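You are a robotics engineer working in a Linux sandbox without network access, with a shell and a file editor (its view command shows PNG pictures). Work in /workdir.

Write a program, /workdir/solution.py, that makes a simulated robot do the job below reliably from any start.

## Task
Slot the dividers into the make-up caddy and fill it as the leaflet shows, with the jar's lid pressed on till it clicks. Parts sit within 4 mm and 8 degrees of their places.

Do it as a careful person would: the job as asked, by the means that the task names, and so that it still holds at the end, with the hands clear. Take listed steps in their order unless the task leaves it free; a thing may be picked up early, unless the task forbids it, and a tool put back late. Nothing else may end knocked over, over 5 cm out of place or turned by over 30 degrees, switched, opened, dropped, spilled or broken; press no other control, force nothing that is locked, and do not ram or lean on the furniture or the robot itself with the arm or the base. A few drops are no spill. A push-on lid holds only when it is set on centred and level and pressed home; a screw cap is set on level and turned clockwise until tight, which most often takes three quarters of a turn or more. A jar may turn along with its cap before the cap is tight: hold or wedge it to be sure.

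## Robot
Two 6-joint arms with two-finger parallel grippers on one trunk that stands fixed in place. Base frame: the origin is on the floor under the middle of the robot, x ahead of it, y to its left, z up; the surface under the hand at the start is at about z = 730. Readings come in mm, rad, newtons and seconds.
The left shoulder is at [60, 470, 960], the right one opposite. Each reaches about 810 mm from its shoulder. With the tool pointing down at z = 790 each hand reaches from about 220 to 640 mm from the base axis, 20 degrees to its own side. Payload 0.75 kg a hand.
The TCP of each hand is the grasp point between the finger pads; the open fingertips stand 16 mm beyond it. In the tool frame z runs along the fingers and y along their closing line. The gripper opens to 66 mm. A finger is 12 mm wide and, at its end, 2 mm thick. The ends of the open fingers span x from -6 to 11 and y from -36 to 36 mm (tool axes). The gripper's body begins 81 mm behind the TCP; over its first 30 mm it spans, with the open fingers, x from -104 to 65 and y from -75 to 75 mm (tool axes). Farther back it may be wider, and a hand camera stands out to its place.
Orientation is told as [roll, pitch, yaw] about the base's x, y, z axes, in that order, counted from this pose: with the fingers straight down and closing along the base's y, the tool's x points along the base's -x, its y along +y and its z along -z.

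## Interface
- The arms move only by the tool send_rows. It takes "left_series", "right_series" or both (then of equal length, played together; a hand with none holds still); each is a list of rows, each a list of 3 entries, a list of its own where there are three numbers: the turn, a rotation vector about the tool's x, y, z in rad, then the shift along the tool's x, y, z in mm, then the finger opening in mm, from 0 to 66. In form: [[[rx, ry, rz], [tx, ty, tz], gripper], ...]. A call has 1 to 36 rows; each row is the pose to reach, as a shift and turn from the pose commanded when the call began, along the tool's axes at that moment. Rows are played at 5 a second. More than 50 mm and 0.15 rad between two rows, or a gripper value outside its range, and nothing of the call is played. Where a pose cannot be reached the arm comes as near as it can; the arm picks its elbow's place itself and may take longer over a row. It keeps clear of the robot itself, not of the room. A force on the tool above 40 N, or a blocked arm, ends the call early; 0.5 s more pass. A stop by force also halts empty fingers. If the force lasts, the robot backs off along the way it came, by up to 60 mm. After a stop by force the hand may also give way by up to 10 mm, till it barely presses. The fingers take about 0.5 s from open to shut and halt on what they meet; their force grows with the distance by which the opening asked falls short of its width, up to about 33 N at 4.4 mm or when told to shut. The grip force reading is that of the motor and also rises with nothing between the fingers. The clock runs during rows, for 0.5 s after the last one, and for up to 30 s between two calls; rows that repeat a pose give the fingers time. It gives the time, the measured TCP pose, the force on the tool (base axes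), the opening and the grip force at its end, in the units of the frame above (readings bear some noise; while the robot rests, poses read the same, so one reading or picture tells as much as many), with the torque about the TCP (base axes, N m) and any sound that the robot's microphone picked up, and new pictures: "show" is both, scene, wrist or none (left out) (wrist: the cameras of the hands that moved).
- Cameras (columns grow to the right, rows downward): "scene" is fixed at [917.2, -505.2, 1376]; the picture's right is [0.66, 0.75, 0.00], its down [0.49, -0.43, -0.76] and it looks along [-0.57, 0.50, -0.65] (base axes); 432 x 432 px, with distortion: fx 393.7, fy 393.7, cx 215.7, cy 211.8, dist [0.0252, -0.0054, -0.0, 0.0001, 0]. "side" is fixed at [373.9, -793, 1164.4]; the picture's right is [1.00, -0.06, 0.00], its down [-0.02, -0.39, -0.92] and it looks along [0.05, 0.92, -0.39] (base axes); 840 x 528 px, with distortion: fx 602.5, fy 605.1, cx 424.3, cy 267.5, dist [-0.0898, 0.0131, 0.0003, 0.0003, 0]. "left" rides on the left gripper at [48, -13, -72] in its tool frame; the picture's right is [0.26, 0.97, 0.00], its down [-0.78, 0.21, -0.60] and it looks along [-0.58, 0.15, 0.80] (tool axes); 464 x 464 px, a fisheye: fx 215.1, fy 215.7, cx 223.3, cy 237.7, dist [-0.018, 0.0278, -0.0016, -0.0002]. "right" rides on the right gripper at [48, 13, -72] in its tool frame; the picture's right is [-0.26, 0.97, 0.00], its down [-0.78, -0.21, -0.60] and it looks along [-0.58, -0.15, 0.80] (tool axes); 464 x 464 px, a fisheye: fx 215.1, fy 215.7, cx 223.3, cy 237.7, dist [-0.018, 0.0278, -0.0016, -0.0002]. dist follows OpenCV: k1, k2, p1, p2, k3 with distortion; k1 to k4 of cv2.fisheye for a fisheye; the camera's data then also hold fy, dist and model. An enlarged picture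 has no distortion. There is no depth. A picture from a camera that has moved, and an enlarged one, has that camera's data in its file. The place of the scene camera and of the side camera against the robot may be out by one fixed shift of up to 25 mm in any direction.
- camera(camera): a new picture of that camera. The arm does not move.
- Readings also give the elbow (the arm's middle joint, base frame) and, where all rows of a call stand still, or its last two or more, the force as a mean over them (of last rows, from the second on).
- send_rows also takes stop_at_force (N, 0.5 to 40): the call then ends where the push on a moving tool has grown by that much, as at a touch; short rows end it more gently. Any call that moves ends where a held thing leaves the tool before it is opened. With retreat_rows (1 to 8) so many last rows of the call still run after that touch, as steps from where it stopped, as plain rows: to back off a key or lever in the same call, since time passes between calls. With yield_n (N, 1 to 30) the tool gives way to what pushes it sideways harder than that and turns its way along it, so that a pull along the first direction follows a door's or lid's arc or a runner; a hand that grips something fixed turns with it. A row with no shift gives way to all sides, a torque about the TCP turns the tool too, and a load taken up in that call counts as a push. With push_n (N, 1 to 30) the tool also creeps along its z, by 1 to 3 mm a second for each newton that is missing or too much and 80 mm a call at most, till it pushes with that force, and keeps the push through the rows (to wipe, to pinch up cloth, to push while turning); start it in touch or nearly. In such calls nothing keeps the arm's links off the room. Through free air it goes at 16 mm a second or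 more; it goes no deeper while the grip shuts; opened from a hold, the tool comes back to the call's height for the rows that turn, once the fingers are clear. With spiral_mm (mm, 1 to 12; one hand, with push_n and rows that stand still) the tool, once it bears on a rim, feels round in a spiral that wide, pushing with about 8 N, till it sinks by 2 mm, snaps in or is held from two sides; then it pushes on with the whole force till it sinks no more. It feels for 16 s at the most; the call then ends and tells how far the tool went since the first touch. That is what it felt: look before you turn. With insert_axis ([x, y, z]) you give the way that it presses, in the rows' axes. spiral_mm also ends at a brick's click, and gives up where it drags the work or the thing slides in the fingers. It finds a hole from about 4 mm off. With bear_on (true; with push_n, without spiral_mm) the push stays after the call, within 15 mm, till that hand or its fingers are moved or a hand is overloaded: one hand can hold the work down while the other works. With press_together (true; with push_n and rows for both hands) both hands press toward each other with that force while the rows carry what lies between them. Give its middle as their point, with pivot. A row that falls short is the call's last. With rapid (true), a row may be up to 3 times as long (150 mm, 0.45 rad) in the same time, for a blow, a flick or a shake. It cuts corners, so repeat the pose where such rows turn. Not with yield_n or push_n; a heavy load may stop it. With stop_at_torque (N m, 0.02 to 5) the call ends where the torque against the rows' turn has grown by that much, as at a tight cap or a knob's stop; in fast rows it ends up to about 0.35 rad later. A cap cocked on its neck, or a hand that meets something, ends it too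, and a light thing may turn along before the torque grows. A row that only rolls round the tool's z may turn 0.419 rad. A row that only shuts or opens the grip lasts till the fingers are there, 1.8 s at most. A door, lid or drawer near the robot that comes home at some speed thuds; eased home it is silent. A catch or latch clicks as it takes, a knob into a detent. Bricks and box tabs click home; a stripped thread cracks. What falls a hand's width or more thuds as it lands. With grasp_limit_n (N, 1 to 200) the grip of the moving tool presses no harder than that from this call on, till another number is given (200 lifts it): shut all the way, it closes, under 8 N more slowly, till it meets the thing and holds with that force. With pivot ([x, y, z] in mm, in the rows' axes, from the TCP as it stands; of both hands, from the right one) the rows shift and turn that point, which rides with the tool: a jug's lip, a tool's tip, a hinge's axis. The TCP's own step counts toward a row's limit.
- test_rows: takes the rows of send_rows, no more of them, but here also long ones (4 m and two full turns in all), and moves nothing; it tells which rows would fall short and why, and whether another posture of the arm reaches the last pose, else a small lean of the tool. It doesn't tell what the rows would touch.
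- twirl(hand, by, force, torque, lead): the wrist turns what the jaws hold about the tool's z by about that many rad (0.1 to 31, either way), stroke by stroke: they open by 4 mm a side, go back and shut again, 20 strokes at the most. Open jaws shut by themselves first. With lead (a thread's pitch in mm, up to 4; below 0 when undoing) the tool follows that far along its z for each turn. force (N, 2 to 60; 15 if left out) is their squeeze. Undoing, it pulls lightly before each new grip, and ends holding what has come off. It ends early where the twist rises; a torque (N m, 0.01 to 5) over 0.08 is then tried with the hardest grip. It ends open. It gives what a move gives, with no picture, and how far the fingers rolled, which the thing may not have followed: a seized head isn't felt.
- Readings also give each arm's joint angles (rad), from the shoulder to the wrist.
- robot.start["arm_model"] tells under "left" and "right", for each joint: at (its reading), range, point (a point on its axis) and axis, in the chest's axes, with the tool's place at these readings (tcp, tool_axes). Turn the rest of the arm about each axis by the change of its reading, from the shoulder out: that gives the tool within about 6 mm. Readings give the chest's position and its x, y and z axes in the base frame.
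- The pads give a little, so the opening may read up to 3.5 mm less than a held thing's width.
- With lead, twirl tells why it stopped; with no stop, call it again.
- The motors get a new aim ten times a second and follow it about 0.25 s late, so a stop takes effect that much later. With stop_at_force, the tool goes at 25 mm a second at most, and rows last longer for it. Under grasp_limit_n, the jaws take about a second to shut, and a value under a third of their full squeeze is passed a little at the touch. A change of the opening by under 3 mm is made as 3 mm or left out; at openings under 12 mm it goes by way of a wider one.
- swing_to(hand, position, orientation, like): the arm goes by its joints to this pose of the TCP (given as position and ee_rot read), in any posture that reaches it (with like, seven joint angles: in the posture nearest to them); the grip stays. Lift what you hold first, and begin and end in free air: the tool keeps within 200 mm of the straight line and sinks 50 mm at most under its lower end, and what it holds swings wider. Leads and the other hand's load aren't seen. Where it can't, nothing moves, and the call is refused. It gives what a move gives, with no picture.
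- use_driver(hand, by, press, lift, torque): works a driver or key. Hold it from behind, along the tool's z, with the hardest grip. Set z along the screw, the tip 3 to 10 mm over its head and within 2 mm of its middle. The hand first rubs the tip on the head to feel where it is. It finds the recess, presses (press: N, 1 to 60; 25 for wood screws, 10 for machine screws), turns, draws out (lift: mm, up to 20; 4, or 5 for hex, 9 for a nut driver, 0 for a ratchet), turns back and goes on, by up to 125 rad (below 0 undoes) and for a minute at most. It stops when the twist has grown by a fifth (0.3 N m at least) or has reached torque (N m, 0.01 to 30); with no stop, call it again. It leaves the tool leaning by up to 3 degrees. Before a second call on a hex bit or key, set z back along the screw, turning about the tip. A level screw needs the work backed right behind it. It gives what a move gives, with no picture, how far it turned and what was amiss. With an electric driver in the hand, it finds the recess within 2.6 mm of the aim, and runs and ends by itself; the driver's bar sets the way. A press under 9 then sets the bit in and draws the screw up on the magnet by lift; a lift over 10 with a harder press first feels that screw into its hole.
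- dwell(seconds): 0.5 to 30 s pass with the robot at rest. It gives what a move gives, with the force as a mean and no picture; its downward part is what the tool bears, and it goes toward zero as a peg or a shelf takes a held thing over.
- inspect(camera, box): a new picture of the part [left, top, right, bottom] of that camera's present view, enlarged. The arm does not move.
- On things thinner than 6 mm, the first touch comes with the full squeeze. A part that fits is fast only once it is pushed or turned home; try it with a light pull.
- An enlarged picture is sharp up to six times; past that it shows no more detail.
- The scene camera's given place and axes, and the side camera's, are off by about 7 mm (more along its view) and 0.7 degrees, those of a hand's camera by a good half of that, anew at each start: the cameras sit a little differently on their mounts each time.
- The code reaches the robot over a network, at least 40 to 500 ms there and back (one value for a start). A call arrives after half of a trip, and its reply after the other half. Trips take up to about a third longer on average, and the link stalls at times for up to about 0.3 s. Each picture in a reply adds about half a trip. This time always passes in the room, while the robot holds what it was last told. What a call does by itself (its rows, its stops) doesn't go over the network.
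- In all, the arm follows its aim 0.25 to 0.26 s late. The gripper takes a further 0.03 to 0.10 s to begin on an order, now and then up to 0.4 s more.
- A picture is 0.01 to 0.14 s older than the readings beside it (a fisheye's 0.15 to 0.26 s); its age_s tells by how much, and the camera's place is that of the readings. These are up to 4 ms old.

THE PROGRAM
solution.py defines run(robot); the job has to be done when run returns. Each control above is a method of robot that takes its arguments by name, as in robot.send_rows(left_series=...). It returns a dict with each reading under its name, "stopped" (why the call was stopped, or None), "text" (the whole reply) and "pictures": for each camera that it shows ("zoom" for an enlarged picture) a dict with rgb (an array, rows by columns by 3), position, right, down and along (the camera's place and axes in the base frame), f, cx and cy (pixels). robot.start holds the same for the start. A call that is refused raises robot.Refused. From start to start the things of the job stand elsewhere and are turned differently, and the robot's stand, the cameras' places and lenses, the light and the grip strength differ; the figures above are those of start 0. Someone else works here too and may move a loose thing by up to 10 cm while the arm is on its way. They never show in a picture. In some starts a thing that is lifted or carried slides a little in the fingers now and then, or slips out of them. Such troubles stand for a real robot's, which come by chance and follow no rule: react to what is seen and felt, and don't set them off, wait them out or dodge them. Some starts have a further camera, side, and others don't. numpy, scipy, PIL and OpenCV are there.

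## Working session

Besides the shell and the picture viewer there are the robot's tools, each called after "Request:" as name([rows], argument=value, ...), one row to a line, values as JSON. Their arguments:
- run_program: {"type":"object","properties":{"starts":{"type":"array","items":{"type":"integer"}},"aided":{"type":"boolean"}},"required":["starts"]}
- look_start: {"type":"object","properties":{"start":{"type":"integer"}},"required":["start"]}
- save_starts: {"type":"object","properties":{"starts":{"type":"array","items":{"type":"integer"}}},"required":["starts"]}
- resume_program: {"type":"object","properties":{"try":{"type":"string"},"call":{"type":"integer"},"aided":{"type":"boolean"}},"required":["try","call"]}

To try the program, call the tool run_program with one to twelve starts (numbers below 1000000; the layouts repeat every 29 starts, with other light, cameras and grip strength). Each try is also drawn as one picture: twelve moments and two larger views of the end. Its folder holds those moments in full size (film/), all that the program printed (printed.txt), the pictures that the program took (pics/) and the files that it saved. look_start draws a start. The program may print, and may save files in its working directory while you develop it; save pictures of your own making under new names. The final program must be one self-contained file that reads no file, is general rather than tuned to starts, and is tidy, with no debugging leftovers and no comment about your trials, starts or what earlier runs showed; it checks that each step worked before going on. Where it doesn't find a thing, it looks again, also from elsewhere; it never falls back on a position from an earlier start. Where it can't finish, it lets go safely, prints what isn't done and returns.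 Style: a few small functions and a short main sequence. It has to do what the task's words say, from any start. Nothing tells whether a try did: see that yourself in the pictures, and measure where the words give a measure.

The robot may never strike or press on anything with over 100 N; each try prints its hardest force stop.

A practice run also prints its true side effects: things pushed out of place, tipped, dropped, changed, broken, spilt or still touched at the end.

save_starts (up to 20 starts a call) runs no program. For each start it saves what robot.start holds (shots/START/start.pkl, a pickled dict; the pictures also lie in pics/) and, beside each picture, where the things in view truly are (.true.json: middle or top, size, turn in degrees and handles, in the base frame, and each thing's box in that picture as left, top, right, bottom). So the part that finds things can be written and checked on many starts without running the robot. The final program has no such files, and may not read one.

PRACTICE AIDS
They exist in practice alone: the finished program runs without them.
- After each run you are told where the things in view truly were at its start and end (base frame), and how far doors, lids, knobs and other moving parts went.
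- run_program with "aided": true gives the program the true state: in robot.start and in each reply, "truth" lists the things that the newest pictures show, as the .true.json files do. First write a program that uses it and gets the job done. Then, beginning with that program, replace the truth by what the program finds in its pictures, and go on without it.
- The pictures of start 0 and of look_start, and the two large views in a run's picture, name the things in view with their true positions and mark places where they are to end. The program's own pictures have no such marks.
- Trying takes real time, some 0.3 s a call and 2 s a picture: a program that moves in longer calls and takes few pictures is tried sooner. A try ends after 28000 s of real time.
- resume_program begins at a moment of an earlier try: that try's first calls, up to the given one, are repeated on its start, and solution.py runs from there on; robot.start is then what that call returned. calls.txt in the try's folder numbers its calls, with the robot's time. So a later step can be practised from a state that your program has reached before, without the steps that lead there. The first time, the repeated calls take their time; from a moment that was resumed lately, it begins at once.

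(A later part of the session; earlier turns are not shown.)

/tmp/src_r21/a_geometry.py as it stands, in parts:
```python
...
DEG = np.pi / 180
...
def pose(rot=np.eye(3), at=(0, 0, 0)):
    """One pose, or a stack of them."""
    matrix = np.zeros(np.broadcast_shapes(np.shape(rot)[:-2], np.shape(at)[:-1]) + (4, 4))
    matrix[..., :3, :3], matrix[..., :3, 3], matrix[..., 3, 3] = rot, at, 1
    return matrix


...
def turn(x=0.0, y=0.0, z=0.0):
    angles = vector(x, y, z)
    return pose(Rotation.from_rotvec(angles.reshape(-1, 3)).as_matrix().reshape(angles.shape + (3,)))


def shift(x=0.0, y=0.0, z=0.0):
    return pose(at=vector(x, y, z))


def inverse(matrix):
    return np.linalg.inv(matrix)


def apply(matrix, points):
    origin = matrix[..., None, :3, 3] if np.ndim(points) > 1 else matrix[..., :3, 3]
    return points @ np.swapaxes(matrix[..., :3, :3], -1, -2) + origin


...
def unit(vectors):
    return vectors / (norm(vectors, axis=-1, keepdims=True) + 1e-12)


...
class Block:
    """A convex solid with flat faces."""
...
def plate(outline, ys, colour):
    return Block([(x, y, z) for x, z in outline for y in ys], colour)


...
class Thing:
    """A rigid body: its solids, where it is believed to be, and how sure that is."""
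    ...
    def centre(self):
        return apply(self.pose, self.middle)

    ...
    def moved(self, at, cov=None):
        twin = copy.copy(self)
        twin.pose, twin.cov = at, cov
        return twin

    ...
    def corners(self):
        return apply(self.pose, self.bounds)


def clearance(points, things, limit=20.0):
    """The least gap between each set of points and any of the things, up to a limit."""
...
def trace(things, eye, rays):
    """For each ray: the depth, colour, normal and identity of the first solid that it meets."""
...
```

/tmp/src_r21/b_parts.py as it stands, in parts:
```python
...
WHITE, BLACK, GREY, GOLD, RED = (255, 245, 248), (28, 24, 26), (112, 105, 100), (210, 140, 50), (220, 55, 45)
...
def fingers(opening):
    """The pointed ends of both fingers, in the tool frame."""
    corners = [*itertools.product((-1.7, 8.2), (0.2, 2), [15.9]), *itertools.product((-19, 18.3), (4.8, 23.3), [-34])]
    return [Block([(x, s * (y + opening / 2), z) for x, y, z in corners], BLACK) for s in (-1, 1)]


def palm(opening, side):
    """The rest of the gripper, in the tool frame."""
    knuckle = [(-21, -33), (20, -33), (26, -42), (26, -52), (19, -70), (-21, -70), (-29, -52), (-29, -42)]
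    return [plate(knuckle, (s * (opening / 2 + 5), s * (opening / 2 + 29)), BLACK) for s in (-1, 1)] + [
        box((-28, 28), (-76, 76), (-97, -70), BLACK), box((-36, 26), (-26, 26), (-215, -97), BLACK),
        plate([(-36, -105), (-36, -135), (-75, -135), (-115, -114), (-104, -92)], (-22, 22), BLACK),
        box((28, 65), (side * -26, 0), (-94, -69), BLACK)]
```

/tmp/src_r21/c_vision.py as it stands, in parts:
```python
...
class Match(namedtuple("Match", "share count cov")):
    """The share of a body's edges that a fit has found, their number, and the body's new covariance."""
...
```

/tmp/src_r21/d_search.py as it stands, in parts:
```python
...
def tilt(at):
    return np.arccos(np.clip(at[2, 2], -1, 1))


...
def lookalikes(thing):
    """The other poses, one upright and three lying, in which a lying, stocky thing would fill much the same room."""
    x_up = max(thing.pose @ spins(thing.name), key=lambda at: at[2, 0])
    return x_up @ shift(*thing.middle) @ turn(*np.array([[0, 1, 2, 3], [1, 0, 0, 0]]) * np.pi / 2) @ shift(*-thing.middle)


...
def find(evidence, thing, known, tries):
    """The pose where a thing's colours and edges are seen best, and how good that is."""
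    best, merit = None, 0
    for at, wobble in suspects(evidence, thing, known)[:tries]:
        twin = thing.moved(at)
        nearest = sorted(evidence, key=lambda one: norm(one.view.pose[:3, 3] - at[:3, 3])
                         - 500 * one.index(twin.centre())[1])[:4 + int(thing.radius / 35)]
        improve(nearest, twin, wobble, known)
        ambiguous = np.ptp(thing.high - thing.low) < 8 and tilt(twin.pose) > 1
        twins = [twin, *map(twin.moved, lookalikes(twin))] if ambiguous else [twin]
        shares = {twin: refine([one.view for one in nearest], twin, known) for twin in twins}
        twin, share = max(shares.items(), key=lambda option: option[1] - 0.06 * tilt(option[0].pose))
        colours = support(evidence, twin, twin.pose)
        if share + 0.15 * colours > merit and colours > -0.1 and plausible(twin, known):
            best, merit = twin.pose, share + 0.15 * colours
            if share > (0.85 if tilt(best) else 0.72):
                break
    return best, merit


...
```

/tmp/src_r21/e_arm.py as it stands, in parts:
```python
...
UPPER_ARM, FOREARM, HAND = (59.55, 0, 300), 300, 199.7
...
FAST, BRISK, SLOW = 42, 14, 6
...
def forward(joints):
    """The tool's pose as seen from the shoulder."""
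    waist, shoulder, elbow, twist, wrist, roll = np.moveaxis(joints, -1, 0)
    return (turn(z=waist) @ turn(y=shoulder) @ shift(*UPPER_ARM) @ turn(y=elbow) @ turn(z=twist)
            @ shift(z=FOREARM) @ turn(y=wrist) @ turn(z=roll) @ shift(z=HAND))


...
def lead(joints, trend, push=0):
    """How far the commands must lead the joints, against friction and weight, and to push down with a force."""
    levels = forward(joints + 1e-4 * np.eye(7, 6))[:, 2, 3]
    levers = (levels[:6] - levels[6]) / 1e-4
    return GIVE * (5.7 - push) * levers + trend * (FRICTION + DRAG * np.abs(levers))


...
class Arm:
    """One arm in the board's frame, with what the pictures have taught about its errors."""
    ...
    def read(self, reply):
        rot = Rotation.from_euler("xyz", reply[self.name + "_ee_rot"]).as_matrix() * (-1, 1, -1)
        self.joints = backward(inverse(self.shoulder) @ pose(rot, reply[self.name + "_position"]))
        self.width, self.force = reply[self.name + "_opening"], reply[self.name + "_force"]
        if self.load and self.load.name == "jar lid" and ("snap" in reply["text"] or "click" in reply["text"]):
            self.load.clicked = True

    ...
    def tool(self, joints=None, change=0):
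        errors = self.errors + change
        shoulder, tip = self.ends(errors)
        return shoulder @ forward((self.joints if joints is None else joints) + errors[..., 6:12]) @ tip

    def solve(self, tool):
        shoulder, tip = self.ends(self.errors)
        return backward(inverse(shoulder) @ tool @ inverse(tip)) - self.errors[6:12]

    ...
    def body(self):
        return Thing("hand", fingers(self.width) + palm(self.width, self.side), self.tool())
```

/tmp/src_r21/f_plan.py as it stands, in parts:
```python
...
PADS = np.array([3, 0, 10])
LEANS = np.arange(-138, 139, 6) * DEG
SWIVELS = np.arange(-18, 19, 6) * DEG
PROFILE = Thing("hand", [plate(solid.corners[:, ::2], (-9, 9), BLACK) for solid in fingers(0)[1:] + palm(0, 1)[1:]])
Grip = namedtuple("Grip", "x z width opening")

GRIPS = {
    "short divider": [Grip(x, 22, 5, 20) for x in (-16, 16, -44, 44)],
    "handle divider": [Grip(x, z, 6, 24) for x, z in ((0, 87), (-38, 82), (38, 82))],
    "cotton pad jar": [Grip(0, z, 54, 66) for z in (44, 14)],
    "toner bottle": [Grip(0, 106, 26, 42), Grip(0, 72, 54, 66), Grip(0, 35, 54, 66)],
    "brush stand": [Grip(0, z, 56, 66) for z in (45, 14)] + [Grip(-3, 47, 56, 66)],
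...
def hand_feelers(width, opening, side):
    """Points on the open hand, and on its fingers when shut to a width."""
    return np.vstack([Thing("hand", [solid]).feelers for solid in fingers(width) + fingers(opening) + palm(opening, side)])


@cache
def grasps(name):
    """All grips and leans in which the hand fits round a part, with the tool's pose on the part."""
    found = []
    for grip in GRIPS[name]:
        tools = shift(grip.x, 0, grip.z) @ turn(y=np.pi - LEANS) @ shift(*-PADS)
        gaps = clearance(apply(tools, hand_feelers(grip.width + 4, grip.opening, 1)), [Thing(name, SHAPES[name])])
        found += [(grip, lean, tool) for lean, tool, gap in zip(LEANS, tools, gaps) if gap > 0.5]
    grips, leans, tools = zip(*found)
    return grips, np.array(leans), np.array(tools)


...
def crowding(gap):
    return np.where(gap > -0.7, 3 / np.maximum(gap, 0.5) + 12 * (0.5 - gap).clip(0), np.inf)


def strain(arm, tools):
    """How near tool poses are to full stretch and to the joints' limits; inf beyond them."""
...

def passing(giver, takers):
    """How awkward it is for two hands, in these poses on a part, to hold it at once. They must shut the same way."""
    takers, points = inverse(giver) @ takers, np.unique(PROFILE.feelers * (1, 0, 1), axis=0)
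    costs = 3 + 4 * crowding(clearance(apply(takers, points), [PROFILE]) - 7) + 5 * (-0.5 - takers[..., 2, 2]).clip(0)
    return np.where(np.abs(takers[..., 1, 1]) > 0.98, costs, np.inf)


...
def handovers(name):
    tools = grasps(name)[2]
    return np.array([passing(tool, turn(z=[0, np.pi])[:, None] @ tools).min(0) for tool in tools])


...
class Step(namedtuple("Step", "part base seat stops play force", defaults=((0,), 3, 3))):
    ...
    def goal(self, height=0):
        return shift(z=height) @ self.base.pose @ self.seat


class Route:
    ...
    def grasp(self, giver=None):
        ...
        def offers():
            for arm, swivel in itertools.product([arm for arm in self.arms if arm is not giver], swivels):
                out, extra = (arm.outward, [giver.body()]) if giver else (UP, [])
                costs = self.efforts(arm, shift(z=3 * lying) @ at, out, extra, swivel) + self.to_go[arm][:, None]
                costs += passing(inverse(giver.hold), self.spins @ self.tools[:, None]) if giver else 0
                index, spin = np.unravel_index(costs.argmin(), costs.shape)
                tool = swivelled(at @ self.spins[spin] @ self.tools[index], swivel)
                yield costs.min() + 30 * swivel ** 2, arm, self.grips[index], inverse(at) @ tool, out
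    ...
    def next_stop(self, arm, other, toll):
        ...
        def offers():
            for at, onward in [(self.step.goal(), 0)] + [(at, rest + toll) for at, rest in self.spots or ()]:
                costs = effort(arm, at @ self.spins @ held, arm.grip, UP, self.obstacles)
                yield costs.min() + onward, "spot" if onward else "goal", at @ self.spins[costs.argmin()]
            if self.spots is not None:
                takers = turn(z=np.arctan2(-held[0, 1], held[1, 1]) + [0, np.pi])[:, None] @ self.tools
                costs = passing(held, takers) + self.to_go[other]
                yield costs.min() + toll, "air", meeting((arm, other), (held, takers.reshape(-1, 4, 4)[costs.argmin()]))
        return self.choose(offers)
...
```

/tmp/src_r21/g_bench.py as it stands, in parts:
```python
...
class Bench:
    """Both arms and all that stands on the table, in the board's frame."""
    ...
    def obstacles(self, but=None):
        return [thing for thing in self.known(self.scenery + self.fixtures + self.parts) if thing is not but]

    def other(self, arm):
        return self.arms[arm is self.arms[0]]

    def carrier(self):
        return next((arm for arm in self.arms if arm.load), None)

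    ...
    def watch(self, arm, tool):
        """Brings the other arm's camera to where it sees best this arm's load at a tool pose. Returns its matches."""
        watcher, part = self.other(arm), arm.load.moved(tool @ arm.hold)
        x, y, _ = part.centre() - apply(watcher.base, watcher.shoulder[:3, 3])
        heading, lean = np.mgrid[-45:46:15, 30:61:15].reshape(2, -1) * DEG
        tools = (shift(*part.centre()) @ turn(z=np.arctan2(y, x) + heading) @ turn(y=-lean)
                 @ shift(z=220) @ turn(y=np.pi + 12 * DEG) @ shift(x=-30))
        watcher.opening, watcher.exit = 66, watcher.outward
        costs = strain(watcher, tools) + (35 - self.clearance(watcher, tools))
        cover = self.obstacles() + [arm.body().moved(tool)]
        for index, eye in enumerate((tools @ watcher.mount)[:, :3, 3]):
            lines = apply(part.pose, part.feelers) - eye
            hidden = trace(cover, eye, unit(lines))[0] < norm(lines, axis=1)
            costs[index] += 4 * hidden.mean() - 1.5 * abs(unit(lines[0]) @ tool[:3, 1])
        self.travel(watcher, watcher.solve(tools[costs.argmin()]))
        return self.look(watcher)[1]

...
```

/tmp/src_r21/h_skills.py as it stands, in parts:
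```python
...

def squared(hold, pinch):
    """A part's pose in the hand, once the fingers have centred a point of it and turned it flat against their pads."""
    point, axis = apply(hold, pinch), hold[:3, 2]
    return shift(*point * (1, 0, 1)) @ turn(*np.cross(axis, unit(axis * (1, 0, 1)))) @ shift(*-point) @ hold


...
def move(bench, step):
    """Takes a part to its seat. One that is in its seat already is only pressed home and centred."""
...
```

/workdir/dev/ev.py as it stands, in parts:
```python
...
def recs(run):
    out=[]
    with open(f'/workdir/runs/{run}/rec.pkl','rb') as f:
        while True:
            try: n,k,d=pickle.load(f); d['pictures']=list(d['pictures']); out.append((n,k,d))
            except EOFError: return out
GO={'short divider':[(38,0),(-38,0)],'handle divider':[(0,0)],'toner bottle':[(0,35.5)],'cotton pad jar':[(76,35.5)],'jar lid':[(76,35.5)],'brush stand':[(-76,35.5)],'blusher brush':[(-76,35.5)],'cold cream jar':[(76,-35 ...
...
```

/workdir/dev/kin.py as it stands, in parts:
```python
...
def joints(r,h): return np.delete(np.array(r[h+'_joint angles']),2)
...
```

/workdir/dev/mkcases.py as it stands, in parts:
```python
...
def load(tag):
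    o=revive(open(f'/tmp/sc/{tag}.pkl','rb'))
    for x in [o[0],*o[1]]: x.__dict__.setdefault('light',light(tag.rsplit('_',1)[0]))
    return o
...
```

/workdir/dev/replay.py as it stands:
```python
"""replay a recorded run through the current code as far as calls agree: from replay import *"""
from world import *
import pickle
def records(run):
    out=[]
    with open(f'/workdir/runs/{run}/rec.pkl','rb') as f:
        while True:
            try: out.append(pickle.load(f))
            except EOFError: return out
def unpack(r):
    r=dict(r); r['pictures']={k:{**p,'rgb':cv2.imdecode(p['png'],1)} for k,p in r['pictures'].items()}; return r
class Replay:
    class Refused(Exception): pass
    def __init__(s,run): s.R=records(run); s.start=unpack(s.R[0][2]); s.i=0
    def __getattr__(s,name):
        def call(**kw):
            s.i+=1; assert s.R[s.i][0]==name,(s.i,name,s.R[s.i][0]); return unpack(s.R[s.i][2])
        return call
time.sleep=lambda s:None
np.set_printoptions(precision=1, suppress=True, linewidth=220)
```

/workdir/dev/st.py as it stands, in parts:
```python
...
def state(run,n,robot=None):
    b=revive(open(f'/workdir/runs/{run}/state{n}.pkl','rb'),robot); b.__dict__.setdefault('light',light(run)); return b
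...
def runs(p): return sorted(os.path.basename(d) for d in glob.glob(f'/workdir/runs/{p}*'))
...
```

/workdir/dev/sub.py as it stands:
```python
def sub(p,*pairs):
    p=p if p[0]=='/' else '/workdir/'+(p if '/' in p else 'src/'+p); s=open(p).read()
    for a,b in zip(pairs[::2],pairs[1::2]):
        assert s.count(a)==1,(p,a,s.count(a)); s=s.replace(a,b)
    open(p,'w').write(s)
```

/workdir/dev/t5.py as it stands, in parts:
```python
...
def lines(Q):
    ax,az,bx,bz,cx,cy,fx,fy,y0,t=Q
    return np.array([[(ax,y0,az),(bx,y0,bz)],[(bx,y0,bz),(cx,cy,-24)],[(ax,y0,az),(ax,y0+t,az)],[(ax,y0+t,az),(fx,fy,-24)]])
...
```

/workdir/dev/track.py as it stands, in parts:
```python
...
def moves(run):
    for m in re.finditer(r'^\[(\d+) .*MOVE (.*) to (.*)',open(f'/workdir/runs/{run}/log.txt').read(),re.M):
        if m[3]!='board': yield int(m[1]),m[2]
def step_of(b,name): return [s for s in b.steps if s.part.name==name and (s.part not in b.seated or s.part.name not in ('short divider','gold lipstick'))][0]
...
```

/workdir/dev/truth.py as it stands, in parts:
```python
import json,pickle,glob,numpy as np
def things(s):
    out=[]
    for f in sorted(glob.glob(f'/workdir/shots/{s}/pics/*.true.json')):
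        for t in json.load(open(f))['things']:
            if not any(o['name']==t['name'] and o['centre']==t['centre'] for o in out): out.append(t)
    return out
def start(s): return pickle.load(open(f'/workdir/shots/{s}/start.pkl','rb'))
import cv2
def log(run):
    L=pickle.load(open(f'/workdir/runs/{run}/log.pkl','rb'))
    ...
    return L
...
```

```bash
cd /workdir/dev; cat ev.py; python - <<'E'
from st import *
R=records('021_start271')
for n,kw,r in R[::-1]:
    if 'truth' in r: print(r['truth'][:3]); break
E
grep "DONE\|SURVEY" ../runs/021_start271/log.txt | cut -c1-420 | tail -9;  grep "DONE\|SURVEY" ../runs/021_start274/log.txt | cut -c1-420 | tail -9
```

```text
"""python ev.py RUN... : end errors (tray frame) and things that moved while another part was being handled"""
import sys,pickle,re,numpy as np
def recs(run):
    out=[]
    with open(f'/workdir/runs/{run}/rec.pkl','rb') as f:
        while True:
            try: n,k,d=pickle.load(f); d['pictures']=list(d['pictures']); out.append((n,k,d))
            except EOFError: return out
GO={'short divider':[(38,0),(-38,0)],'handle divider':[(0,0)],'toner bottle':[(0,35.5)],'cotton pad jar':[(76,35.5)],'jar lid':[(76,35.5)],'brush stand':[(-76,35.5)],'blusher brush':[(-76,35.5)],'cold cream jar':[(76,-35.5)],'cologne bottle':[(0,-35.5)],'lipstick holder':[(-76,-35.5)],'gold lipstick':[(-76+a,-35.5+b) for a in(-14.5,14.5) for b in(-14.5,14.5)]}
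Z={'short divider':764,'handle divider':794,'lipstick holder':772,'gold lipstick':807,'brush stand':774,'blusher brush':827,'cotton pad jar':775,'toner bottle':805,'cologne bottle':788,'cold cream jar':775,'jar lid':812}
if __name__=='__main__':
  for run in sys.argv[1:]:
    R=recs(run); last={}; tray0=None
    moves=[(int(m[1]),m[2]) for m in re.finditer(r'^\[(\d+) .*MOVE (.*) to',open(f'/workdir/runs/{run}/log.txt').read(),re.M)]
    ev=[]
    for i,(n,k,d) in enumerate(R):
        if n=='send_rows': continue
        cur=([m for c,m in moves if c<i] or [''])[-1]; now={}
        for t in d.get('truth',[]): now.setdefault(t['name'],[]).append(t)
        for name,ts in now.items():
            if name in last and name!=cur and len(ts)<=len(last[name]):
                for t in ts:
                    dd=min(np.linalg.norm(np.subtract(t['centre'],o['centre'])) for o in last[name])
                    if dd>3.5: ev.append(f'{i}:{name} {dd:.0f}mm (during {cur[:8]})')
            if len(ts)>=len(last.get(name,[])): last[name]=ts
        tray0=tray0 or last.get('caddy tray')
    tr=last['caddy tray'][0]; c=complex(*tr['centre'][:2]); r=np.exp(1j*np.radians(tr['yaw'])); s=''
    for name,gs in GO.items():
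        for t in last.get(name,[]):
            p=(complex(*t['centre'][:2])-c)/r; e=min((p-complex(*g) for g in gs),key=abs); dz=t['centre'][2]-Z[name]
            s+=f" {name.split()[-1][:3]}{abs(e):.1f}"+(f'z{dz:+.0f}' if dz else '')+(f"t{t['tilt']:.0f}" if t['tilt'] else '')
    print(run,'tray moved %.0f'%np.linalg.norm(np.subtract(tr['centre'],tray0[0]['centre'])),'|',s); print('    ',*ev)
[{'name': 'short divider', 'centre': [465.0, 67.0, 764.0], 'size': [142.0, 5.0, 36.0], 'yaw': -1.0, 'tilt': 0, 'foot_top_z': [746.0, 782.0]}, {'name': 'short divider', 'centre': [463.0, -9.0, 764.0], 'size': [142.0, 5.0, 36.0], 'yaw': -1.0, 'tilt': 0, 'foot_top_z': [746.0, 782.0]}, {'name': 'handle divider', 'centre': [463.0, 30.0, 794.0], 'size': [230.0, 6.0, 96.0], 'yaw': -91.0, 'tilt': 0, 'foot_top_z': [746.0, 842.0]}]
[454 902s c142] DONE cologne bottle in tray [-0.4  0.4 -0. ] tray [ 1.4 46.7]
[495 978s c154] DONE gold lipstick in lipstick holder [-0.7 -0.2 -0. ] tray [ 1.5 46.4]
[538 1050s c167] DONE gold lipstick in lipstick holder [-0.1  0.5  0. ] tray [ 1.9 46.4]
[564 1095s c175] DONE gold lipstick in lipstick holder [-0.5 -0.4 -0. ] tray [ 1.9 46.6]
[600 1169s c183] DONE gold lipstick in lipstick holder [0.7 0.6 0. ] tray [ 2.2 46.8]
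[644 1245s c196] DONE gold lipstick in lipstick holder [0.8 0.7 0. ] tray [ 2.8 46.6]
[679 1300s c207] DONE gold lipstick in lipstick holder [-0.3 -0.4 -0. ] tray [ 2.6 46.5]
[708 1348s c216] DONE gold lipstick in lipstick holder [-0.5 -0.  -0. ] tray [ 2.9 46.3]
[731 1399s c219] SURVEY lost [] short[40 47  6] short[-36  47   6] handl[ 2 47  6] blush[-76  81  20] toner[ 2 82  6] stand[-76  81   6] holde[-72  13   6] close[77 83  6] cream[78 12  6] colog[ 2 11  6] gold[-57  27  32] gold[-86  27  32] gold[-57  -2  32] gold[-86  -2  32] leafl[-24 241 -10] tray[ 2 47  0]
[547 1187s c153] DONE cold cream jar in tray [ 1.2  1.1 -0. ] tray [-0.1 47.4]
[581 1255s c163] DONE cologne bottle in tray [-1.3  0.3  0. ] tray [-1.  47.8]
[627 1348s c173] DONE gold lipstick in lipstick holder [-0.2  0.6  0. ] tray [-0.3 47.9]
[668 1429s c184] DONE gold lipstick in lipstick holder [ 1.   0.1 -0. ] tray [-0.6 47.1]
[703 1502s c192] DONE gold lipstick in lipstick holder [ 0.4  0.9 -0. ] tray [-0.4 47.7]
[726 1553s c197] DONE gold lipstick in lipstick holder [-0.7 -0.4  0. ] tray [-1.2 47.7]
[775 1639s c209] DONE gold lipstick in lipstick holder [ 0.4  0.5 -0. ] tray [-0.2 47.4]
[804 1688s c218] DONE gold lipstick in lipstick holder [-0.3 -0.3  0. ] tray [-0.3 47.4]
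[827 1741s c222] SURVEY lost [] short[38 47  6] short[-38  48   6] handl[ 0 48  6] blush[-77  83  20] toner[-1 83  6] stand[-77  83   6] holde[-75  13   6] close[77 83  6] cream[78 13  6] colog[-2 13  6] gold[-60  28  32] gold[-89  28  32] gold[-60  -1  32] gold[-89  -1  32] leafl[ 81 259 -10] tray[ 0 48  0]
```

```bash
cd /workdir/dev; cat > t71.py <<'E'
from ev import *
import glob,os
E={}
for d in sorted(glob.glob('/workdir/runs/019_*')+glob.glob('/workdir/runs/02[01]_*')):
    run=os.path.basename(d)
    if 'complete' not in open(d+'/printed.txt').read(): continue
    R=recs(run); last={}
    for n,k,r in R:
        now={}
        for t in r.get('truth',[]): now.setdefault(t['name'],[]).append(t)
        for name,ts in now.items():
            if len(ts)>=len(last.get(name,[])): last[name]=ts
    tr=last['caddy tray'][0]; c=complex(*tr['centre'][:2]); r=np.exp(1j*np.radians(tr['yaw']))
    for name,gs in GO.items():
        for t in last.get(name,[]):
            p=(complex(*t['centre'][:2])-c)/r; e=min((p-complex(*g) for g in gs),key=abs); E.setdefault(name,[]).append((e,run,(t['yaw']-tr['yaw']+45)%90-45))
for n,v in E.items():
    e=np.array([a[0] for a in v]); print(f'{n:16} mean {e.mean().real:5.2f} {e.mean().imag:5.2f} sd {e.real.std():.2f} {e.imag.std():.2f} top',np.sort(abs(e))[-4:].round(1))
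print(*[f'{a[1][9:]}:({a[0].real:.1f},{a[0].imag:.1f},{a[2]:.0f})' for a in E['lipstick holder']])
E
python t71.py
```

```text
short divider    mean  0.07  0.06 sd 0.57 0.44 top [1.2 1.3 1.3 1.3]
handle divider   mean -0.04  0.11 sd 0.59 0.61 top [1.4 1.4 1.4 1.4]
toner bottle     mean -0.34  0.85 sd 0.97 0.86 top [2.2 2.5 2.7 3.2]
cotton pad jar   mean  0.02  0.42 sd 0.95 0.93 top [2.2 2.3 2.4 2.4]
jar lid          mean  0.02  0.42 sd 0.95 0.93 top [2.2 2.3 2.4 2.4]
brush stand      mean -0.46  0.15 sd 0.95 1.06 top [2.1 2.2 2.5 2.7]
blusher brush    mean -0.15  0.11 sd 1.02 1.19 top [2.3 2.4 2.4 2.6]
cold cream jar   mean -0.12 -0.20 sd 0.91 0.80 top [1.7 1.8 2.4 2.6]
cologne bottle   mean -0.74  0.22 sd 0.75 0.62 top [1.7 1.7 2.4 2.6]
lipstick holder  mean  0.61  0.77 sd 0.96 0.94 top [2.7 2.8 3.1 3.2]
gold lipstick    mean  0.41  0.82 sd 1.00 1.06 top [3.2 3.4 3.7 3.8]
147:(0.7,0.0,1) 150:(0.2,1.4,0) 154:(-1.3,2.5,0) 159:(0.6,0.2,-1) 160:(2.3,-0.4,1) 164:(0.2,0.5,0) 165:(1.1,0.4,-1) 168:(1.4,0.6,1) 169:(1.8,1.1,-1) 171:(-0.3,-0.5,0) 172:(-0.2,1.1,-1) 174:(0.1,1.8,0) 175:(0.5,-0.6,0) 177:(0.4,-0.2,0) 178:(0.5,1.7,-2) 180:(1.6,-0.2,4) 181:(-1.4,-0.0,-1) 182:(0.9,0.2,0) 185:(0.7,1.8,0) 191:(2.0,2.5,0) 195:(-1.3,1.6,-1) 196:(0.4,-0.9,2) 192:(-0.1,-0.5,0) 264:(1.0,1.2,-1) 268:(0.9,0.9,2) 271:(1.6,2.2,-1) 273:(-0.3,0.7,1) 274:(2.7,1.6,2) 279:(1.7,-0.1,0) 280:(-0.2,0.8,-1) 282:(0.3,2.2,-1) 286:(0.7,0.8,0) 289:(1.2,0.9,-1)
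```

```bash
cd /workdir/dev; cat sub.py; cat lab.py | head -30; cat fake.py
```

```text
def sub(p,*pairs):
    p=p if p[0]=='/' else '/workdir/'+(p if '/' in p else 'src/'+p); s=open(p).read()
    for a,b in zip(pairs[::2],pairs[1::2]):
        assert s.count(a)==1,(p,a,s.count(a)); s=s.replace(a,b)
    open(p,'w').write(s)
import os; os.environ['OPENBLAS_NUM_THREADS']='1'
import glob,time,sys
from truth import *
import truth
for _f in sorted(glob.glob(os.environ.get('SRC','/workdir/src')+'/*.py')): exec(compile(open(_f).read(),_f,'exec'))
def campose(c): return pose(np.c_[c['right'],c['down'],c['along']],c['position'])
def ortho(T): return pose(Rotation.from_matrix(T[:3,:3]).as_matrix(),T[:3,3])
def true_board(T):
    A=[];B=[]
    for t in T:
        loc={'handle divider':(-318,0),'jar lid':(275,10),'blusher brush':(325,115),'purple work board':(0,0),'caddy tray':(0,45)}.get(t['name'])
        if loc: A.append(loc);B.append(t['centre'][:2])
    A=np.array(A)@[1,1j];B=np.array(B)@[1,1j]
    r=np.sum((B-B.mean())*np.conj(A-A.mean())); r/=abs(r); c=B.mean()-r*A.mean()
    return shift(c.real,c.imag,740)@turn(z=np.angle(r))
def true_things(s):
    T=truth.things(s); B=true_board(T)
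    out=[Thing('board',SHAPES['board'],B),Thing('tray',SHAPES['tray'],B@shift(0,45,0))]
    for t in T:
        if t['name'] in SHAPES and t['tilt']==0:
            out.append(Thing(t['name'],SHAPES[t['name']],shift(*t['centre'][:2],t['foot_top_z'][0])@turn(z=t['yaw']*DEG)))
    for t in out: t.cov=spread((.4,.4,.02),(.02,.02,.3))
    out[0].cov=spread(.01,.001)
    return out,[Thing('table',SHAPES['table'],B)]
def draw(view,things,others,k=2):
    im=cv2.resize(view.rgb,None,fx=k,fy=k,interpolation=cv2.INTER_CUBIC)
    e=Edges(view,things,others,3); p,m,w=e.match(things,0.9)
    for u,ww in zip(e.pixels,w): cv2.circle(im,tuple((((u+.5)*k-.5)*16).round().astype(int).tolist()),16,(0,255,0) if ww>0.12 else (255,0,0),-1,cv2.LINE_AA,4)
    return im
"""kinematic stand-in for the robot with rendered pictures: python fake.py START"""
from world import *
import io
import lab; lab.RESUME=''
exec(open('/workdir/dev/z_dev.py').read(),lab.__dict__); run,say=lab.run,lab.say
class Fake:
    class Refused(Exception): pass
    def __init__(s,n):
        s.Bi,s.fixed,s.parts=world(n); s.s0=truth.start(n); s.start=s.s0; s.t=0; s.rng=np.random.default_rng(n)
        s.arms={h:Arm(s,h,s.Bi) for h in ('left','right')}
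        for a in s.arms.values(): a.errors[6:12]=s.rng.normal(0,.015,6); a.cmd=forward(a.command); a.width=66
        s.start=s.reply(); s.start['pictures']={'scene':s.s0['pictures']['scene'],**{h:s.render(h) for h in s.arms}}
    def reply(s):
        r=dict(stopped=None,text='',time_s=s.t,pictures={})
        for h,a in s.arms.items():
            T=a.shoulder@forward(a.joints); r[h+'_position']=T[:3,3]; r[h+'_ee_rot']=Rotation.from_matrix(T[:3,:3]*(-1,1,-1)).as_euler('xyz'); r[h+'_opening']=a.width; r[h+'_force']=[0,0,0]
            if a.load and a.load.name=='jar lid' and a.load.pose[2,3]<60 and abs(a.load.pose[0,3]-76)<9: r['text']='sound: a click'
        return r
    def render(s,h,box=None):
        a=s.arms[h]; p=dict(s.s0['pictures'][h]); C=a.shoulder@forward(a.joints)@a.mount
        p.update(position=C[:3,3],right=C[:3,0],down=C[:3,1],along=C[:3,2])
        if box:
            r=View(p,pose(),None).rays(np.reshape(box,(2,2))*1.); u=r[:,:2]/r[:,2:]; f=464/np.ptp(u,axis=0).max(); p.update(f=f,fy=f,cx=-f*u[0,0],cy=-f*u[0,1],model='pin')
        v=View(p,a.tool()@a.mount,None); px=vector(*np.meshgrid(np.arange(464),np.arange(464)))
        d,c,_=v.expect(s.fixed+s.parts+[Thing('j',fingers(a.width)+palm(a.width,a.side)[:2],a.tool())]+[b.body() for b in s.arms.values() if b is not a],px)
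        p['rgb']=cv2.GaussianBlur(c.reshape(464,464,3),(0,0),.7).clip(0,255).astype(np.uint8); return p
    def camera(s,camera): return dict(text='',pictures={camera:s.render(camera)})
    def inspect(s,camera,box): return dict(text='',pictures={'zoom':s.render(camera,box)})
    def send_rows(s,**kw):
        (k,rows),=kw.items(); a=s.arms[k.split('_')[0]]; C=a.cmd; assert len(rows)<=36
        for w,t,g in rows:
            T=C@pose(Rotation.from_rotvec(w).as_matrix(),t); o=offset(a.cmd,T); assert norm(o[:3])<=50 and norm(o[3:])<=.15,o; a.cmd=T
            q=backward(T); a.joints=np.clip(a.joints,q-lead(q,1),q-lead(q,-1))
            if a.load and not all(b.load is a.load for b in s.arms.values()): a.load.pose=a.tool()@a.hold
            if a.load and a.load.name=='jar lid' and a.load.pose[2,3]<59.5 and abs(a.load.pose[0,3]-76)<9: next(p for p in s.parts if 'pad' in p.name).pose[:2,3]=a.load.pose[:2,3]
            pts=apply(a.tool(),hand_feelers(round(a.width),round(a.width),a.side))
            if a.load: pts=np.vstack([pts,apply(a.load.pose,a.load.feelers)])
            for t in s.fixed+s.parts+[b.body() for b in s.arms.values() if b is not a]:
                if t is not a.load and not (a.load and (a.load.name,t.name) in (('gold lipstick','lipstick holder'),('blusher brush','brush stand'),('jar lid','cotton pad jar'))) and clearance(pts,[t])<-3.5: say('!!HIT',t.name,clearance(pts,[t]).round(1))
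        if g==0 and not a.load:
            p=min(s.parts,key=lambda p:clearance(apply(a.tool(),PADS[None]),[p])); a.load=p; a.hold=inverse(a.tool())@p.pose
            c=shift(*PADS); a.hold=c@turn(*np.cross(a.hold[:3,2],unit(a.hold[:3,2]*(1,0,1))))@inverse(c)@a.hold
            z=apply(inverse(a.hold),PADS)[2]; a.width=min(GRIPS[p.name],key=lambda g:abs(g.z-z)).width-1
        elif g>0: a.load=None; a.width=g
        s.t+=.2*len(rows)+.7; return s.reply()
n=int(sys.argv[1]); os.makedirs(f'/tmp/fake{n}',exist_ok=True); os.chdir(f'/tmp/fake{n}'); time.sleep=lambda s:None
run(Fake(n),False)
```

```bash
cd /workdir/dev; cat > t72.py <<'E'
"""watcher choice over saved states (no vision): gap between the arms as commanded, hidden share, distance"""
from st import *
import re
from track import moves,step_of
class Stop(Exception): pass
def follow(a,path,pace):
    if pace==FAST:
        o=B.other(a); g=clearance(apply(a.tool(path),hand_feelers(a.opening,a.opening,a.side)),[whole(o,o.tool(),o.joints)],99.); trav.append((g.min(),min(g[0],g[-1]),run,n,name))
    a.aim=a.joints=np.array(path[-1])
def jaws(a,o): a.opening=o; a.width=a.grip.width-1 if o==0 else o
Arm.follow=follow; Arm.set_jaws=jaws; Arm.push=lambda a,f:0
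class M(dict):
    def __missing__(s,k): return Match(1,100,None)
Bench.look=lambda b,a:(None,M()); 
def exa(b,a,p):
    if b.carrier(): p.pose=b.carrier().tool()@b.carrier().hold
Bench.examine=exa
def whole(a,T,q): return Thing('h',fingers(a.opening or a.width)+palm(a.opening or a.width,a.side)+[Block(apply(inverse(turn(y=q[4])@turn(z=q[5])@shift(z=HAND)),np.array(list(itertools.product((-24,24),(-28,28),(-300,20))))),BLACK)],T)
def put(b,a,step):
    w=b.other(a); q=a.solve(step.goal()@inverse(a.hold)); q=q+lead(q,np.sign(q-a.joints),step.force); qw=w.joints+lead(w.joints,0)
    g=clearance(apply(w.shoulder@forward(qw),hand_feelers(66,66,w.side)),[whole(a,a.shoulder@forward(q),q)],150.)
    part=a.load.moved(step.goal(step.stops[0])); eye=(w.tool()@w.mount)[:3,3]; lines=apply(part.pose,part.feelers)-eye; tool=part.pose@inverse(a.hold)
    hid=(trace(b.obstacles()+[a.body().moved(tool)],eye,unit(lines))[0]<norm(lines,axis=1)).mean()
    out.append((g,hid,norm(w.tool()[:3,3]-part.centre()),abs(unit(lines[0])@tool[:3,1]),float(strain(w,w.tool())),run,n,name)); raise Stop
lab.put=put; out=[]; trav=[]
rs=sum([runs(p) for p in sys.argv[1:]],[])
for run in rs:
    for n,name in list(moves(run))[:16]:
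        B=state(run,n)
        try: move(B,step_of(B,name))
        except (Stop,Trouble,IndexError): pass
o=np.array([a[:5] for a in out]); np.set_printoptions(precision=2,suppress=True)
print(len(o),'gap',np.percentile(o[:,0],(0,1,5,20,50)),'hidden',np.percentile(o[:,1],(50,80,95,100)),'dist',np.percentile(o[:,2],(50,70,80,95,100)),'side',np.percentile(o[:,3],(5,20,50)),'strain',np.percentile(o[:,4],(50,95,100)))
for a in sorted(out)[:6]: print(np.array(a[:5]),*a[5:])
print('travel',*['%.0f/%.0f %s:%s %s;'%a for a in sorted(trav)[:6]])
E
time python t72.py 021 020_start195 018_start132 018_start137
```

```text
212 gap [-12.98  23.56  48.99  68.79  78.47] hidden [0.21 0.36 0.46 0.97] dist [215.77 215.77 215.77 215.77 215.77] side [0.42 0.57 0.73] strain [0.71 0.89 1.89]
[-12.98   0.97 215.77   0.14   0.85] 021_start277 19 short divider
[ 22.19   0.09 215.77   0.29   0.52] 021_start192 613 gold lipstick
[ 23.45   0.64 215.77   0.48   0.97] 021_start282 115 short divider
[ 24.42   0.71 215.77   0.59   1.89] 018_start132 19 short divider
[ 29.01   0.35 215.77   0.57   1.33] 021_start274 90 short divider
[ 32.48   0.68 215.77   0.24   0.86] 018_start137 84 short divider
travel -0/20 021_start277:19 short divider; 11/32 020_start195:92 short divider; 19/33 018_start137:84 short divider; 19/41 021_start264:451 gold lipstick; 21/21 021_start282:115 short divider; 25/25 021_start282:225 handle divider;
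real	4m51.252s
user	4m35.124s
sys	0m13.718s
```

```bash
cd /workdir/dev; python - <<'E'
from sub import sub
sub('e_arm.py','''        return Thing("hand", fingers(self.width) + palm(self.width, self.side), self.tool())
''','''        wrist = inverse(turn(y=self.joints[4]) @ turn(z=self.joints[5]) @ shift(z=HAND))
        forearm = Block(apply(wrist, [*itertools.product((-24, 24), (-28, 28), (-FOREARM, 20))]), BLACK)
        return Thing("hand", fingers(self.width) + palm(self.width, self.side) + [forearm], self.tool())
''')
sub('g_bench.py','''        heading, lean = np.mgrid[-45:46:15, 30:61:15].reshape(2, -1) * DEG
        tools = (shift(*part.centre()) @ turn(z=np.arctan2(y, x) + heading) @ turn(y=-lean)
                 @ shift(z=220) @ turn(y=np.pi + 12 * DEG) @ shift(x=-30))
        watcher.opening, watcher.exit = 66, watcher.outward
        costs = strain(watcher, tools) + (35 - self.clearance(watcher, tools))
        cover = self.obstacles() + [arm.body().moved(tool)]
''','''        heading, lean, far = np.mgrid[-45:46:15, 30:61:15, 220:341:60].reshape(3, -1)
        tools = (shift(*part.centre()) @ turn(z=np.arctan2(y, x) + heading * DEG) @ turn(y=-lean * DEG)
                 @ shift(z=far) @ turn(y=192 * DEG) @ shift(x=-30))
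        watcher.opening, watcher.exit = 66, watcher.outward
        sweep = [arm.body().moved(shift(z=height) @ tool) for height in (0, -40, 60)]
        room = clearance(apply(tools, hand_feelers(66, 66, watcher.side)), sweep, 60.0)
        costs = strain(watcher, tools) - self.clearance(watcher, tools) - room / 6 + far / 50
        cover = self.obstacles() + sweep[:1]
''')
E
time python t72.py 021 020_start195 018_start132 018_start137
```

```text
212 gap [39.32 54.69 65.49 73.88 80.09] hidden [0.22 0.38 0.45 0.5 ] dist [215.77 215.77 215.77 215.77 335.05] side [0.49 0.68 0.78] strain [0.73 0.94 1.53]
[ 39.32   0.2  215.77   0.55   0.71] 021_start192 233 brush stand
[ 51.27   0.31 215.77   0.47   0.68] 021_start279 511 gold lipstick
[ 54.46   0.07 215.77   0.48   0.78] 021_start273 437 lipstick holder
[ 56.53   0.3  215.77   0.78   0.81] 021_start273 335 brush stand
[ 59.11   0.34 215.77   0.8    0.71] 021_start274 360 brush stand
[ 59.67   0.18 215.77   0.67   0.91] 021_start279 255 brush stand
travel 19/41 021_start264:451 gold lipstick; 25/25 021_start282:225 handle divider; 29/29 021_start286:262 blusher brush; 30/30 021_start274:212 handle divider; 31/31 021_start273:173 handle divider; 32/58 021_start279:301 brush stand;
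real	4m30.309s
user	4m14.842s
sys	0m12.497s
```

```bash
cd /workdir/runs; for f in $(grep -l "left the tool" 0*/log.txt); do awk -v f=$f '/MOVE/{m=$0; k++} /TROUBLE.*left the tool/{print f, k, m, $1,$2,$8}' $f | cut -c1-140; done; ls -d 01[2-9]_* 02*_* | wc -l; cd ../dev; cat t58.py | head -30
```

```text
015_start97/log.txt 10 [443 745s c154] MOVE cold cream jar to tray [452 769s 7
019_start150/log.txt 6 [226 439s c82] MOVE brush stand to tray [234 462s 6
019_start152/log.txt 11 [419 851s c122] MOVE lipstick holder to tray [421 859s 18
019_start171/log.txt 6 [257 479s c90] MOVE brush stand to tray [266 504s 9
021_start273/log.txt 6 [272 536s c89] MOVE cotton pad jar to tray [281 561s 5
021_start273/log.txt 16 [611 1190s c175] MOVE gold lipstick to lipstick holder [621 1220s 7
021_start277/log.txt 1 [19 38s c38] MOVE short divider to tray [133 273s 12
73
"""slides: exams with a large change of the hold, and drops"""
import re,glob,numpy as np,sys
n=0
for f in sorted(glob.glob('/workdir/runs/0*_start*/log.txt')):
    run=f.split('/')[-2]
    if int(run[:3])<int(sys.argv[1]): continue
    g=None; first=False
    for l in open(f):
        m=re.match(r'\[(\d+) .*?\]\s+grasp (.*) cost \S+ (\w+) Grip\(x=(\S+), z=(\S+),.* lean (\S+)',l)
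        if m: g=f'{m[2]} {m[3][0]} z{m[5]} lean {m[6]}'; first=True; n+=1
        m=re.match(r'\[(\d+) .*?exam (\S+ \S+) \[(.*?)\]\[(.*?)\]',l)
        if m:
            d,r=np.array(m[3].split(),float),np.array(m[4].split(),float)
            if first and (np.linalg.norm(d)>6 or abs(d[2])>3.5): print(run,m[1],g,m[2],d,r)
            first=False
        m=re.match(r'\[(\d+) .*TROUBLE (.*(left the tool|made out))',l)
        if m: print(run,m[1],g,'!!',m[3])
print(n)
```

```bash
cd /workdir/dev; cat t21.py | head -30; cat t62.py; grep SURVEY ../runs/021_start277/log.txt | sed -n 2,4p | cut -c1-120; python - <<'E'
from st import *
R=records('021_start277')
for n,kw,r in R[157::-1]:
    if 'truth' in r: print([t for t in r['truth'] if 'short' in t['name']]); break
for n in GRIPS: print(n,len(grasps(n)[0]))
print(len(PROFILE.feelers),len(np.unique(PROFILE.feelers * (1, 0, 1), axis=0)))
E
```

```text
from world import *
class Stub: pass
def carry(arms,step,obst):
    p=step.part; o=''; R=Route(arms,step,obst); giver=None
    for leg in range(5):
        c,arm,grip,G,outd=R.grasp(giver); arm.hold=inverse(G); arm.grip=grip
        if c==np.inf: return o+'FAIL',99
        if leg==0: c0=c
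        lean=np.degrees(np.arctan2(-G[2,0],-G[2,2]))
        c2,kind,at=R.next_stop(arm,arms[arm is arms[0]],3*leg); p.pose=at
        o+=f'{arm.name[0]}{GRIPS[p.name].index(grip)}:{lean:.0f}'+(f'({c:.0f})' if c>4 else '')
        if c2==np.inf: return o+'STUCK',99
        if kind=='goal': return o+(f'<{c2:.0f}>' if c2>4 else ''),c0
        giver=arm if kind=='air' else None; o+='~' if giver else '_'
        arm.joints=arm.solve(p.pose@G); arm.width=grip.width
    return o+'LOOP',99
ORDER=os.environ.get('ORDER')
for s in map(int,sys.argv[1:]):
    Bi,fixed,parts=world(s); r=Stub(); r.start=truth.start(s); b=Bench(r); t0=time.time()
    for a in b.arms: a.base=Bi
    b.trunk.pose=Bi; b.scenery[1].pose=fixed[4].pose; b.lost=[]
    for p in b.parts:
        q=next((q for q in parts if q.name==p.name),None)
        if q: p.pose=q.pose; parts.remove(q)
        else: b.lost.append(p)
    steps=b.steps=[x for x in b.steps if x.part not in b.lost]
    if ORDER: steps=[steps[int(c,16)] for c in ORDER if int(c,16)<len(steps)]
    out=[]; total=0; queue=plan(b); t1=time.time()-t0
    for st in queue:
        o,c=carry(b.arms,st,b.obstacles(st.part)); st.part.pose=st.goal(); total+=c
"""planner feasibility for toppled parts near their start places"""
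import sys; args=sys.argv[1:]; sys.argv[1:]=[]
from t21 import *
rng=np.random.default_rng(0)
for s in map(int,args):
    Bi,fixed,parts=world(s); r=Stub(); r.start=truth.start(s); b=Bench(r)
    for a in b.arms: a.base=Bi
    b.trunk.pose=Bi; b.scenery[1].pose=fixed[4].pose; b.lost=[]
    for p in b.parts:
        q=next((q for q in parts if q.name==p.name),None)
        if q: p.pose=q.pose; parts.remove(q)
        else: b.lost.append(p)
    out=[]
    for st in b.steps[:11]:
        p=st.part
        if 'divider' not in p.name and 'lid' not in p.name and p not in b.lost:
            obst=b.obstacles(p); c=p.centre()
            for _ in range(200):
                at=shift(*c[:2]+rng.normal(0,35,2),p.high[0])@turn(z=rng.uniform(0,7))@turn(x=np.pi/2)@shift(*-p.middle)
                if clearance(apply(at,p.feelers),obst)>-.5 and (np.abs(apply(at,p.middle)[:2])<(350,150)).all(): break
            p.pose=at; o,c=carry(b.arms,st,obst); out.append(p.name.split()[-2][:4]+' '+o)
        p.pose=st.goal()
    print(s,' | '.join(out),flush=True)
[157 321s c57] SURVEY lost [] short[26 50 23]t89 short[-269    1    0] handl[-319    1    0] blush[326 116   0] toner[17
[230 481s c82] SURVEY lost [] short[25 51 22]t87 short[-269    1    0] handl[-319    1    0] blush[326 116   0] toner[17
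[301 634s c123] SURVEY lost [] short[25 50 22]t87 short[-269    0    0] handl[-319    0    0] blush[325 116   0] toner[-
[{'name': 'short divider', 'centre': [551.0, 154.0, 758.0], 'size': [142.0, 5.0, 36.0], 'yaw': -15.0, 'tilt': 0, 'foot_top_z': [740.0, 776.0]}, {'name': 'short divider', 'centre': [532.0, -125.0, 762.0], 'size': [142.0, 5.0, 36.0], 'yaw': 161.0, 'tilt': 89, 'foot_top_z': [746.0, 779.0]}]
short divider 138
handle divider 81
cotton pad jar 94
toner bottle 120
brush stand 141
jar lid 74
closed jar 74
blusher brush 196
cold cream jar 94
cologne bottle 127
lipstick holder 94
gold lipstick 188
118 73
```

```bash
cd /workdir/dev; python t21.py 0 4 13 16 21 > /tmp/p0.txt; python - <<'E'
from sub import sub
sub('f_plan.py','''PROFILE = Thing("hand", [plate(solid.corners[:, ::2], (-9, 9), BLACK) for solid in fingers(0)[1:] + palm(0, 1)[1:]])
Grip = namedtuple("Grip", "x z width opening")
''','''Grip = namedtuple("Grip", "x z width opening edgewise", defaults=[False])
''','''for x in (-16, 16, -44, 44)],
''','''for x in (-16, 16, -44, 44)] + [Grip(x, 18, 36, 48, True) for x in (-25, 25)],
''','''((0, 87), (-38, 82), (38, 82))],
''','''((0, 87), (-38, 82), (38, 82))]
    + [Grip(x, 89, 14, 26, True) for x in (-20, 20)],
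''','''        tools = shift(grip.x, 0, grip.z) @ turn(y=np.pi - LEANS) @ shift(*-PADS)
''','''        face = turn(x=np.pi / 2) @ shift(z=2) if grip.edgewise else pose()
        tools = shift(grip.x, 0, grip.z) @ face @ turn(y=np.pi - LEANS) @ shift(*-PADS)
''','''@cache
def grasps(name):''','''@cache
def hand_slab(reach):
    """The hand's side view, drawn out to both sides."""
    return Thing("hand", [plate(solid.corners[:, ::2], (-reach, reach), BLACK) for solid in fingers(0)[1:] + palm(0, 1)[1:]])


@cache
def grasps(name):''','''def passing(giver, takers):
    """How awkward it is for two hands, in these poses on a part, to hold it at once. They must shut the same way."""
    takers, points = inverse(giver) @ takers, np.unique(PROFILE.feelers * (1, 0, 1), axis=0)
    costs = 3 + 4 * crowding(clearance(apply(takers, points), [PROFILE]) - 7) + 5 * (-0.5 - takers[..., 2, 2]).clip(0)
    return np.where(np.abs(takers[..., 1, 1]) > 0.98, costs, np.inf)
''','''def passing(grip, giver, takers):
    """How awkward it is for two hands to hold a part at once. They shut the same way, unless the giver holds it edgewise."""
    takers, hand = inverse(giver) @ takers, hand_slab(76 if grip.edgewise else 9)
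    points = apply(takers, np.unique(hand.feelers * (1, grip.edgewise, 1), axis=0))
    costs = 3 + 4 * crowding(clearance(points, [hand]) - 7) + 5 * (-0.5 - takers[..., 2, 2]).clip(0)
    return np.where(grip.edgewise | (np.abs(takers[..., 1, 1]) > 0.98), costs, np.inf)
''','''    tools = grasps(name)[2]
    return np.array([passing(tool, turn(z=[0, np.pi])[:, None] @ tools).min(0) for tool in tools])
''','''    grips, _, tools = grasps(name)
    return np.array([passing(grip, tool, turn(z=[0, np.pi])[:, None] @ tools).min(0) for grip, tool in zip(grips, tools)])
''','passing(inverse(giver.hold), self','passing(giver.grip, inverse(giver.hold), self','''                takers = turn(z=np.arctan2(-held[0, 1], held[1, 1]) + [0, np.pi])[:, None] @ self.tools
                costs = passing(held, takers) + self.to_go[other]
''','''                heading = 0 if arm.grip.edgewise else np.arctan2(-held[0, 1], held[1, 1])
                takers = turn(z=[heading, heading + np.pi])[:, None] @ self.tools
                costs = passing(arm.grip, held, takers) + self.to_go[other]
''')
sub('h_skills.py','def squared(hold, pinch):','def squared(hold, pinch, grip):','apply(hold, pinch), hold[:3, 2]','apply(hold, pinch), hold[:3, 0 if grip.edgewise else 2]','squared(hold, pinch)\n','squared(hold, pinch, arm.grip)\n')
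sub('d_search.py','''        ambiguous = np.ptp(thing.high - thing.low) < 8 and tilt(twin.pose) > 1
        twins = [twin, *map(twin.moved, lookalikes(twin))] if ambiguous else [twin]
''','''        ambiguous = np.ptp(thing.high - thing.low) < 8 or thing.name == "short divider"
        twins = [twin, *map(twin.moved, lookalikes(twin))] if ambiguous and tilt(twin.pose) > 1 else [twin]
''','''"""The other poses, one upright and three lying, in which a lying, stocky thing would fill much the same room."""''','''"""The other poses, a quarter or half turn off, for which a lying thing could be mistaken."""''')
E
python t21.py 0 4 13 16 21 > /tmp/p1.txt; paste -d'\n' /tmp/p0.txt /tmp/p1.txt | cut -c1-330
```

```text
0 10s sum 49 blu r3:-60(8)~l1:54(7)
0 10s sum 50 blu r3:-60(7)~l1:54(7)
4 12s sum 50 cot r0:54(7)<5> | blu r3:-60(7)~l1:54(7)
4 12s sum 50 cot r0:54(7)<5> | blu r3:-60(7)~l1:54(7)
13 21s sum 65 gol^r3:132(7)~l0:12(5) | gol^r0:42 | sho l1:-30(8)~r0:30(7) | sho l3:0(7)~r0:48(7) | han l2:-18(6)~r0:36(6) | hol l0:-18(8)<6>
13 21s sum 65 gol^r3:132(7)~l0:18(6) | gol^r0:42 | sho l1:-30(8)~r0:30(7) | sho l3:0(7)~r0:48(7) | han l2:-18(6)~r0:36(6) | hol l0:-18(8)<6>
16 10s sum 64 sho l1:-18(8)~r0:36(7) | sho l1:-30(8)~r0:36(7) | han l2:-30(7)~r0:30(6) | sta l2:54(9)<7> | hol l0:66(8)<5>
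16 10s sum 64 sho l1:-18(8)~r0:36(7) | sho l1:-30(8)~r0:36(7) | han l2:-30(7)~r0:36(6) | sta l2:54(9)<7> | hol l0:66(8)<5>
21 24s sum 78 ton^r2:102(6)~l0:30(6) | gol^r0:42 | gol^r0:42 | sho l1:-24(7)~r0:36(6) | sho l1:-30(8)~r0:36(7) | han l2:-30(6)~r0:30(6) | sta l2:48(7)<5> | hol l0:66(8)<5> | gol r1:18(7)_l0:36
21 23s sum 78 ton^r2:102(6)~l0:30(5) | gol^r0:42 | gol^r0:42 | sho l1:-24(7)~r0:36(6) | sho l1:-30(8)~r0:36(7) | han l2:-30(6)~r0:30(6) | sta l2:48(7)<5> | hol l0:66(8)<5> | gol r1:18(7)_l0:36
```

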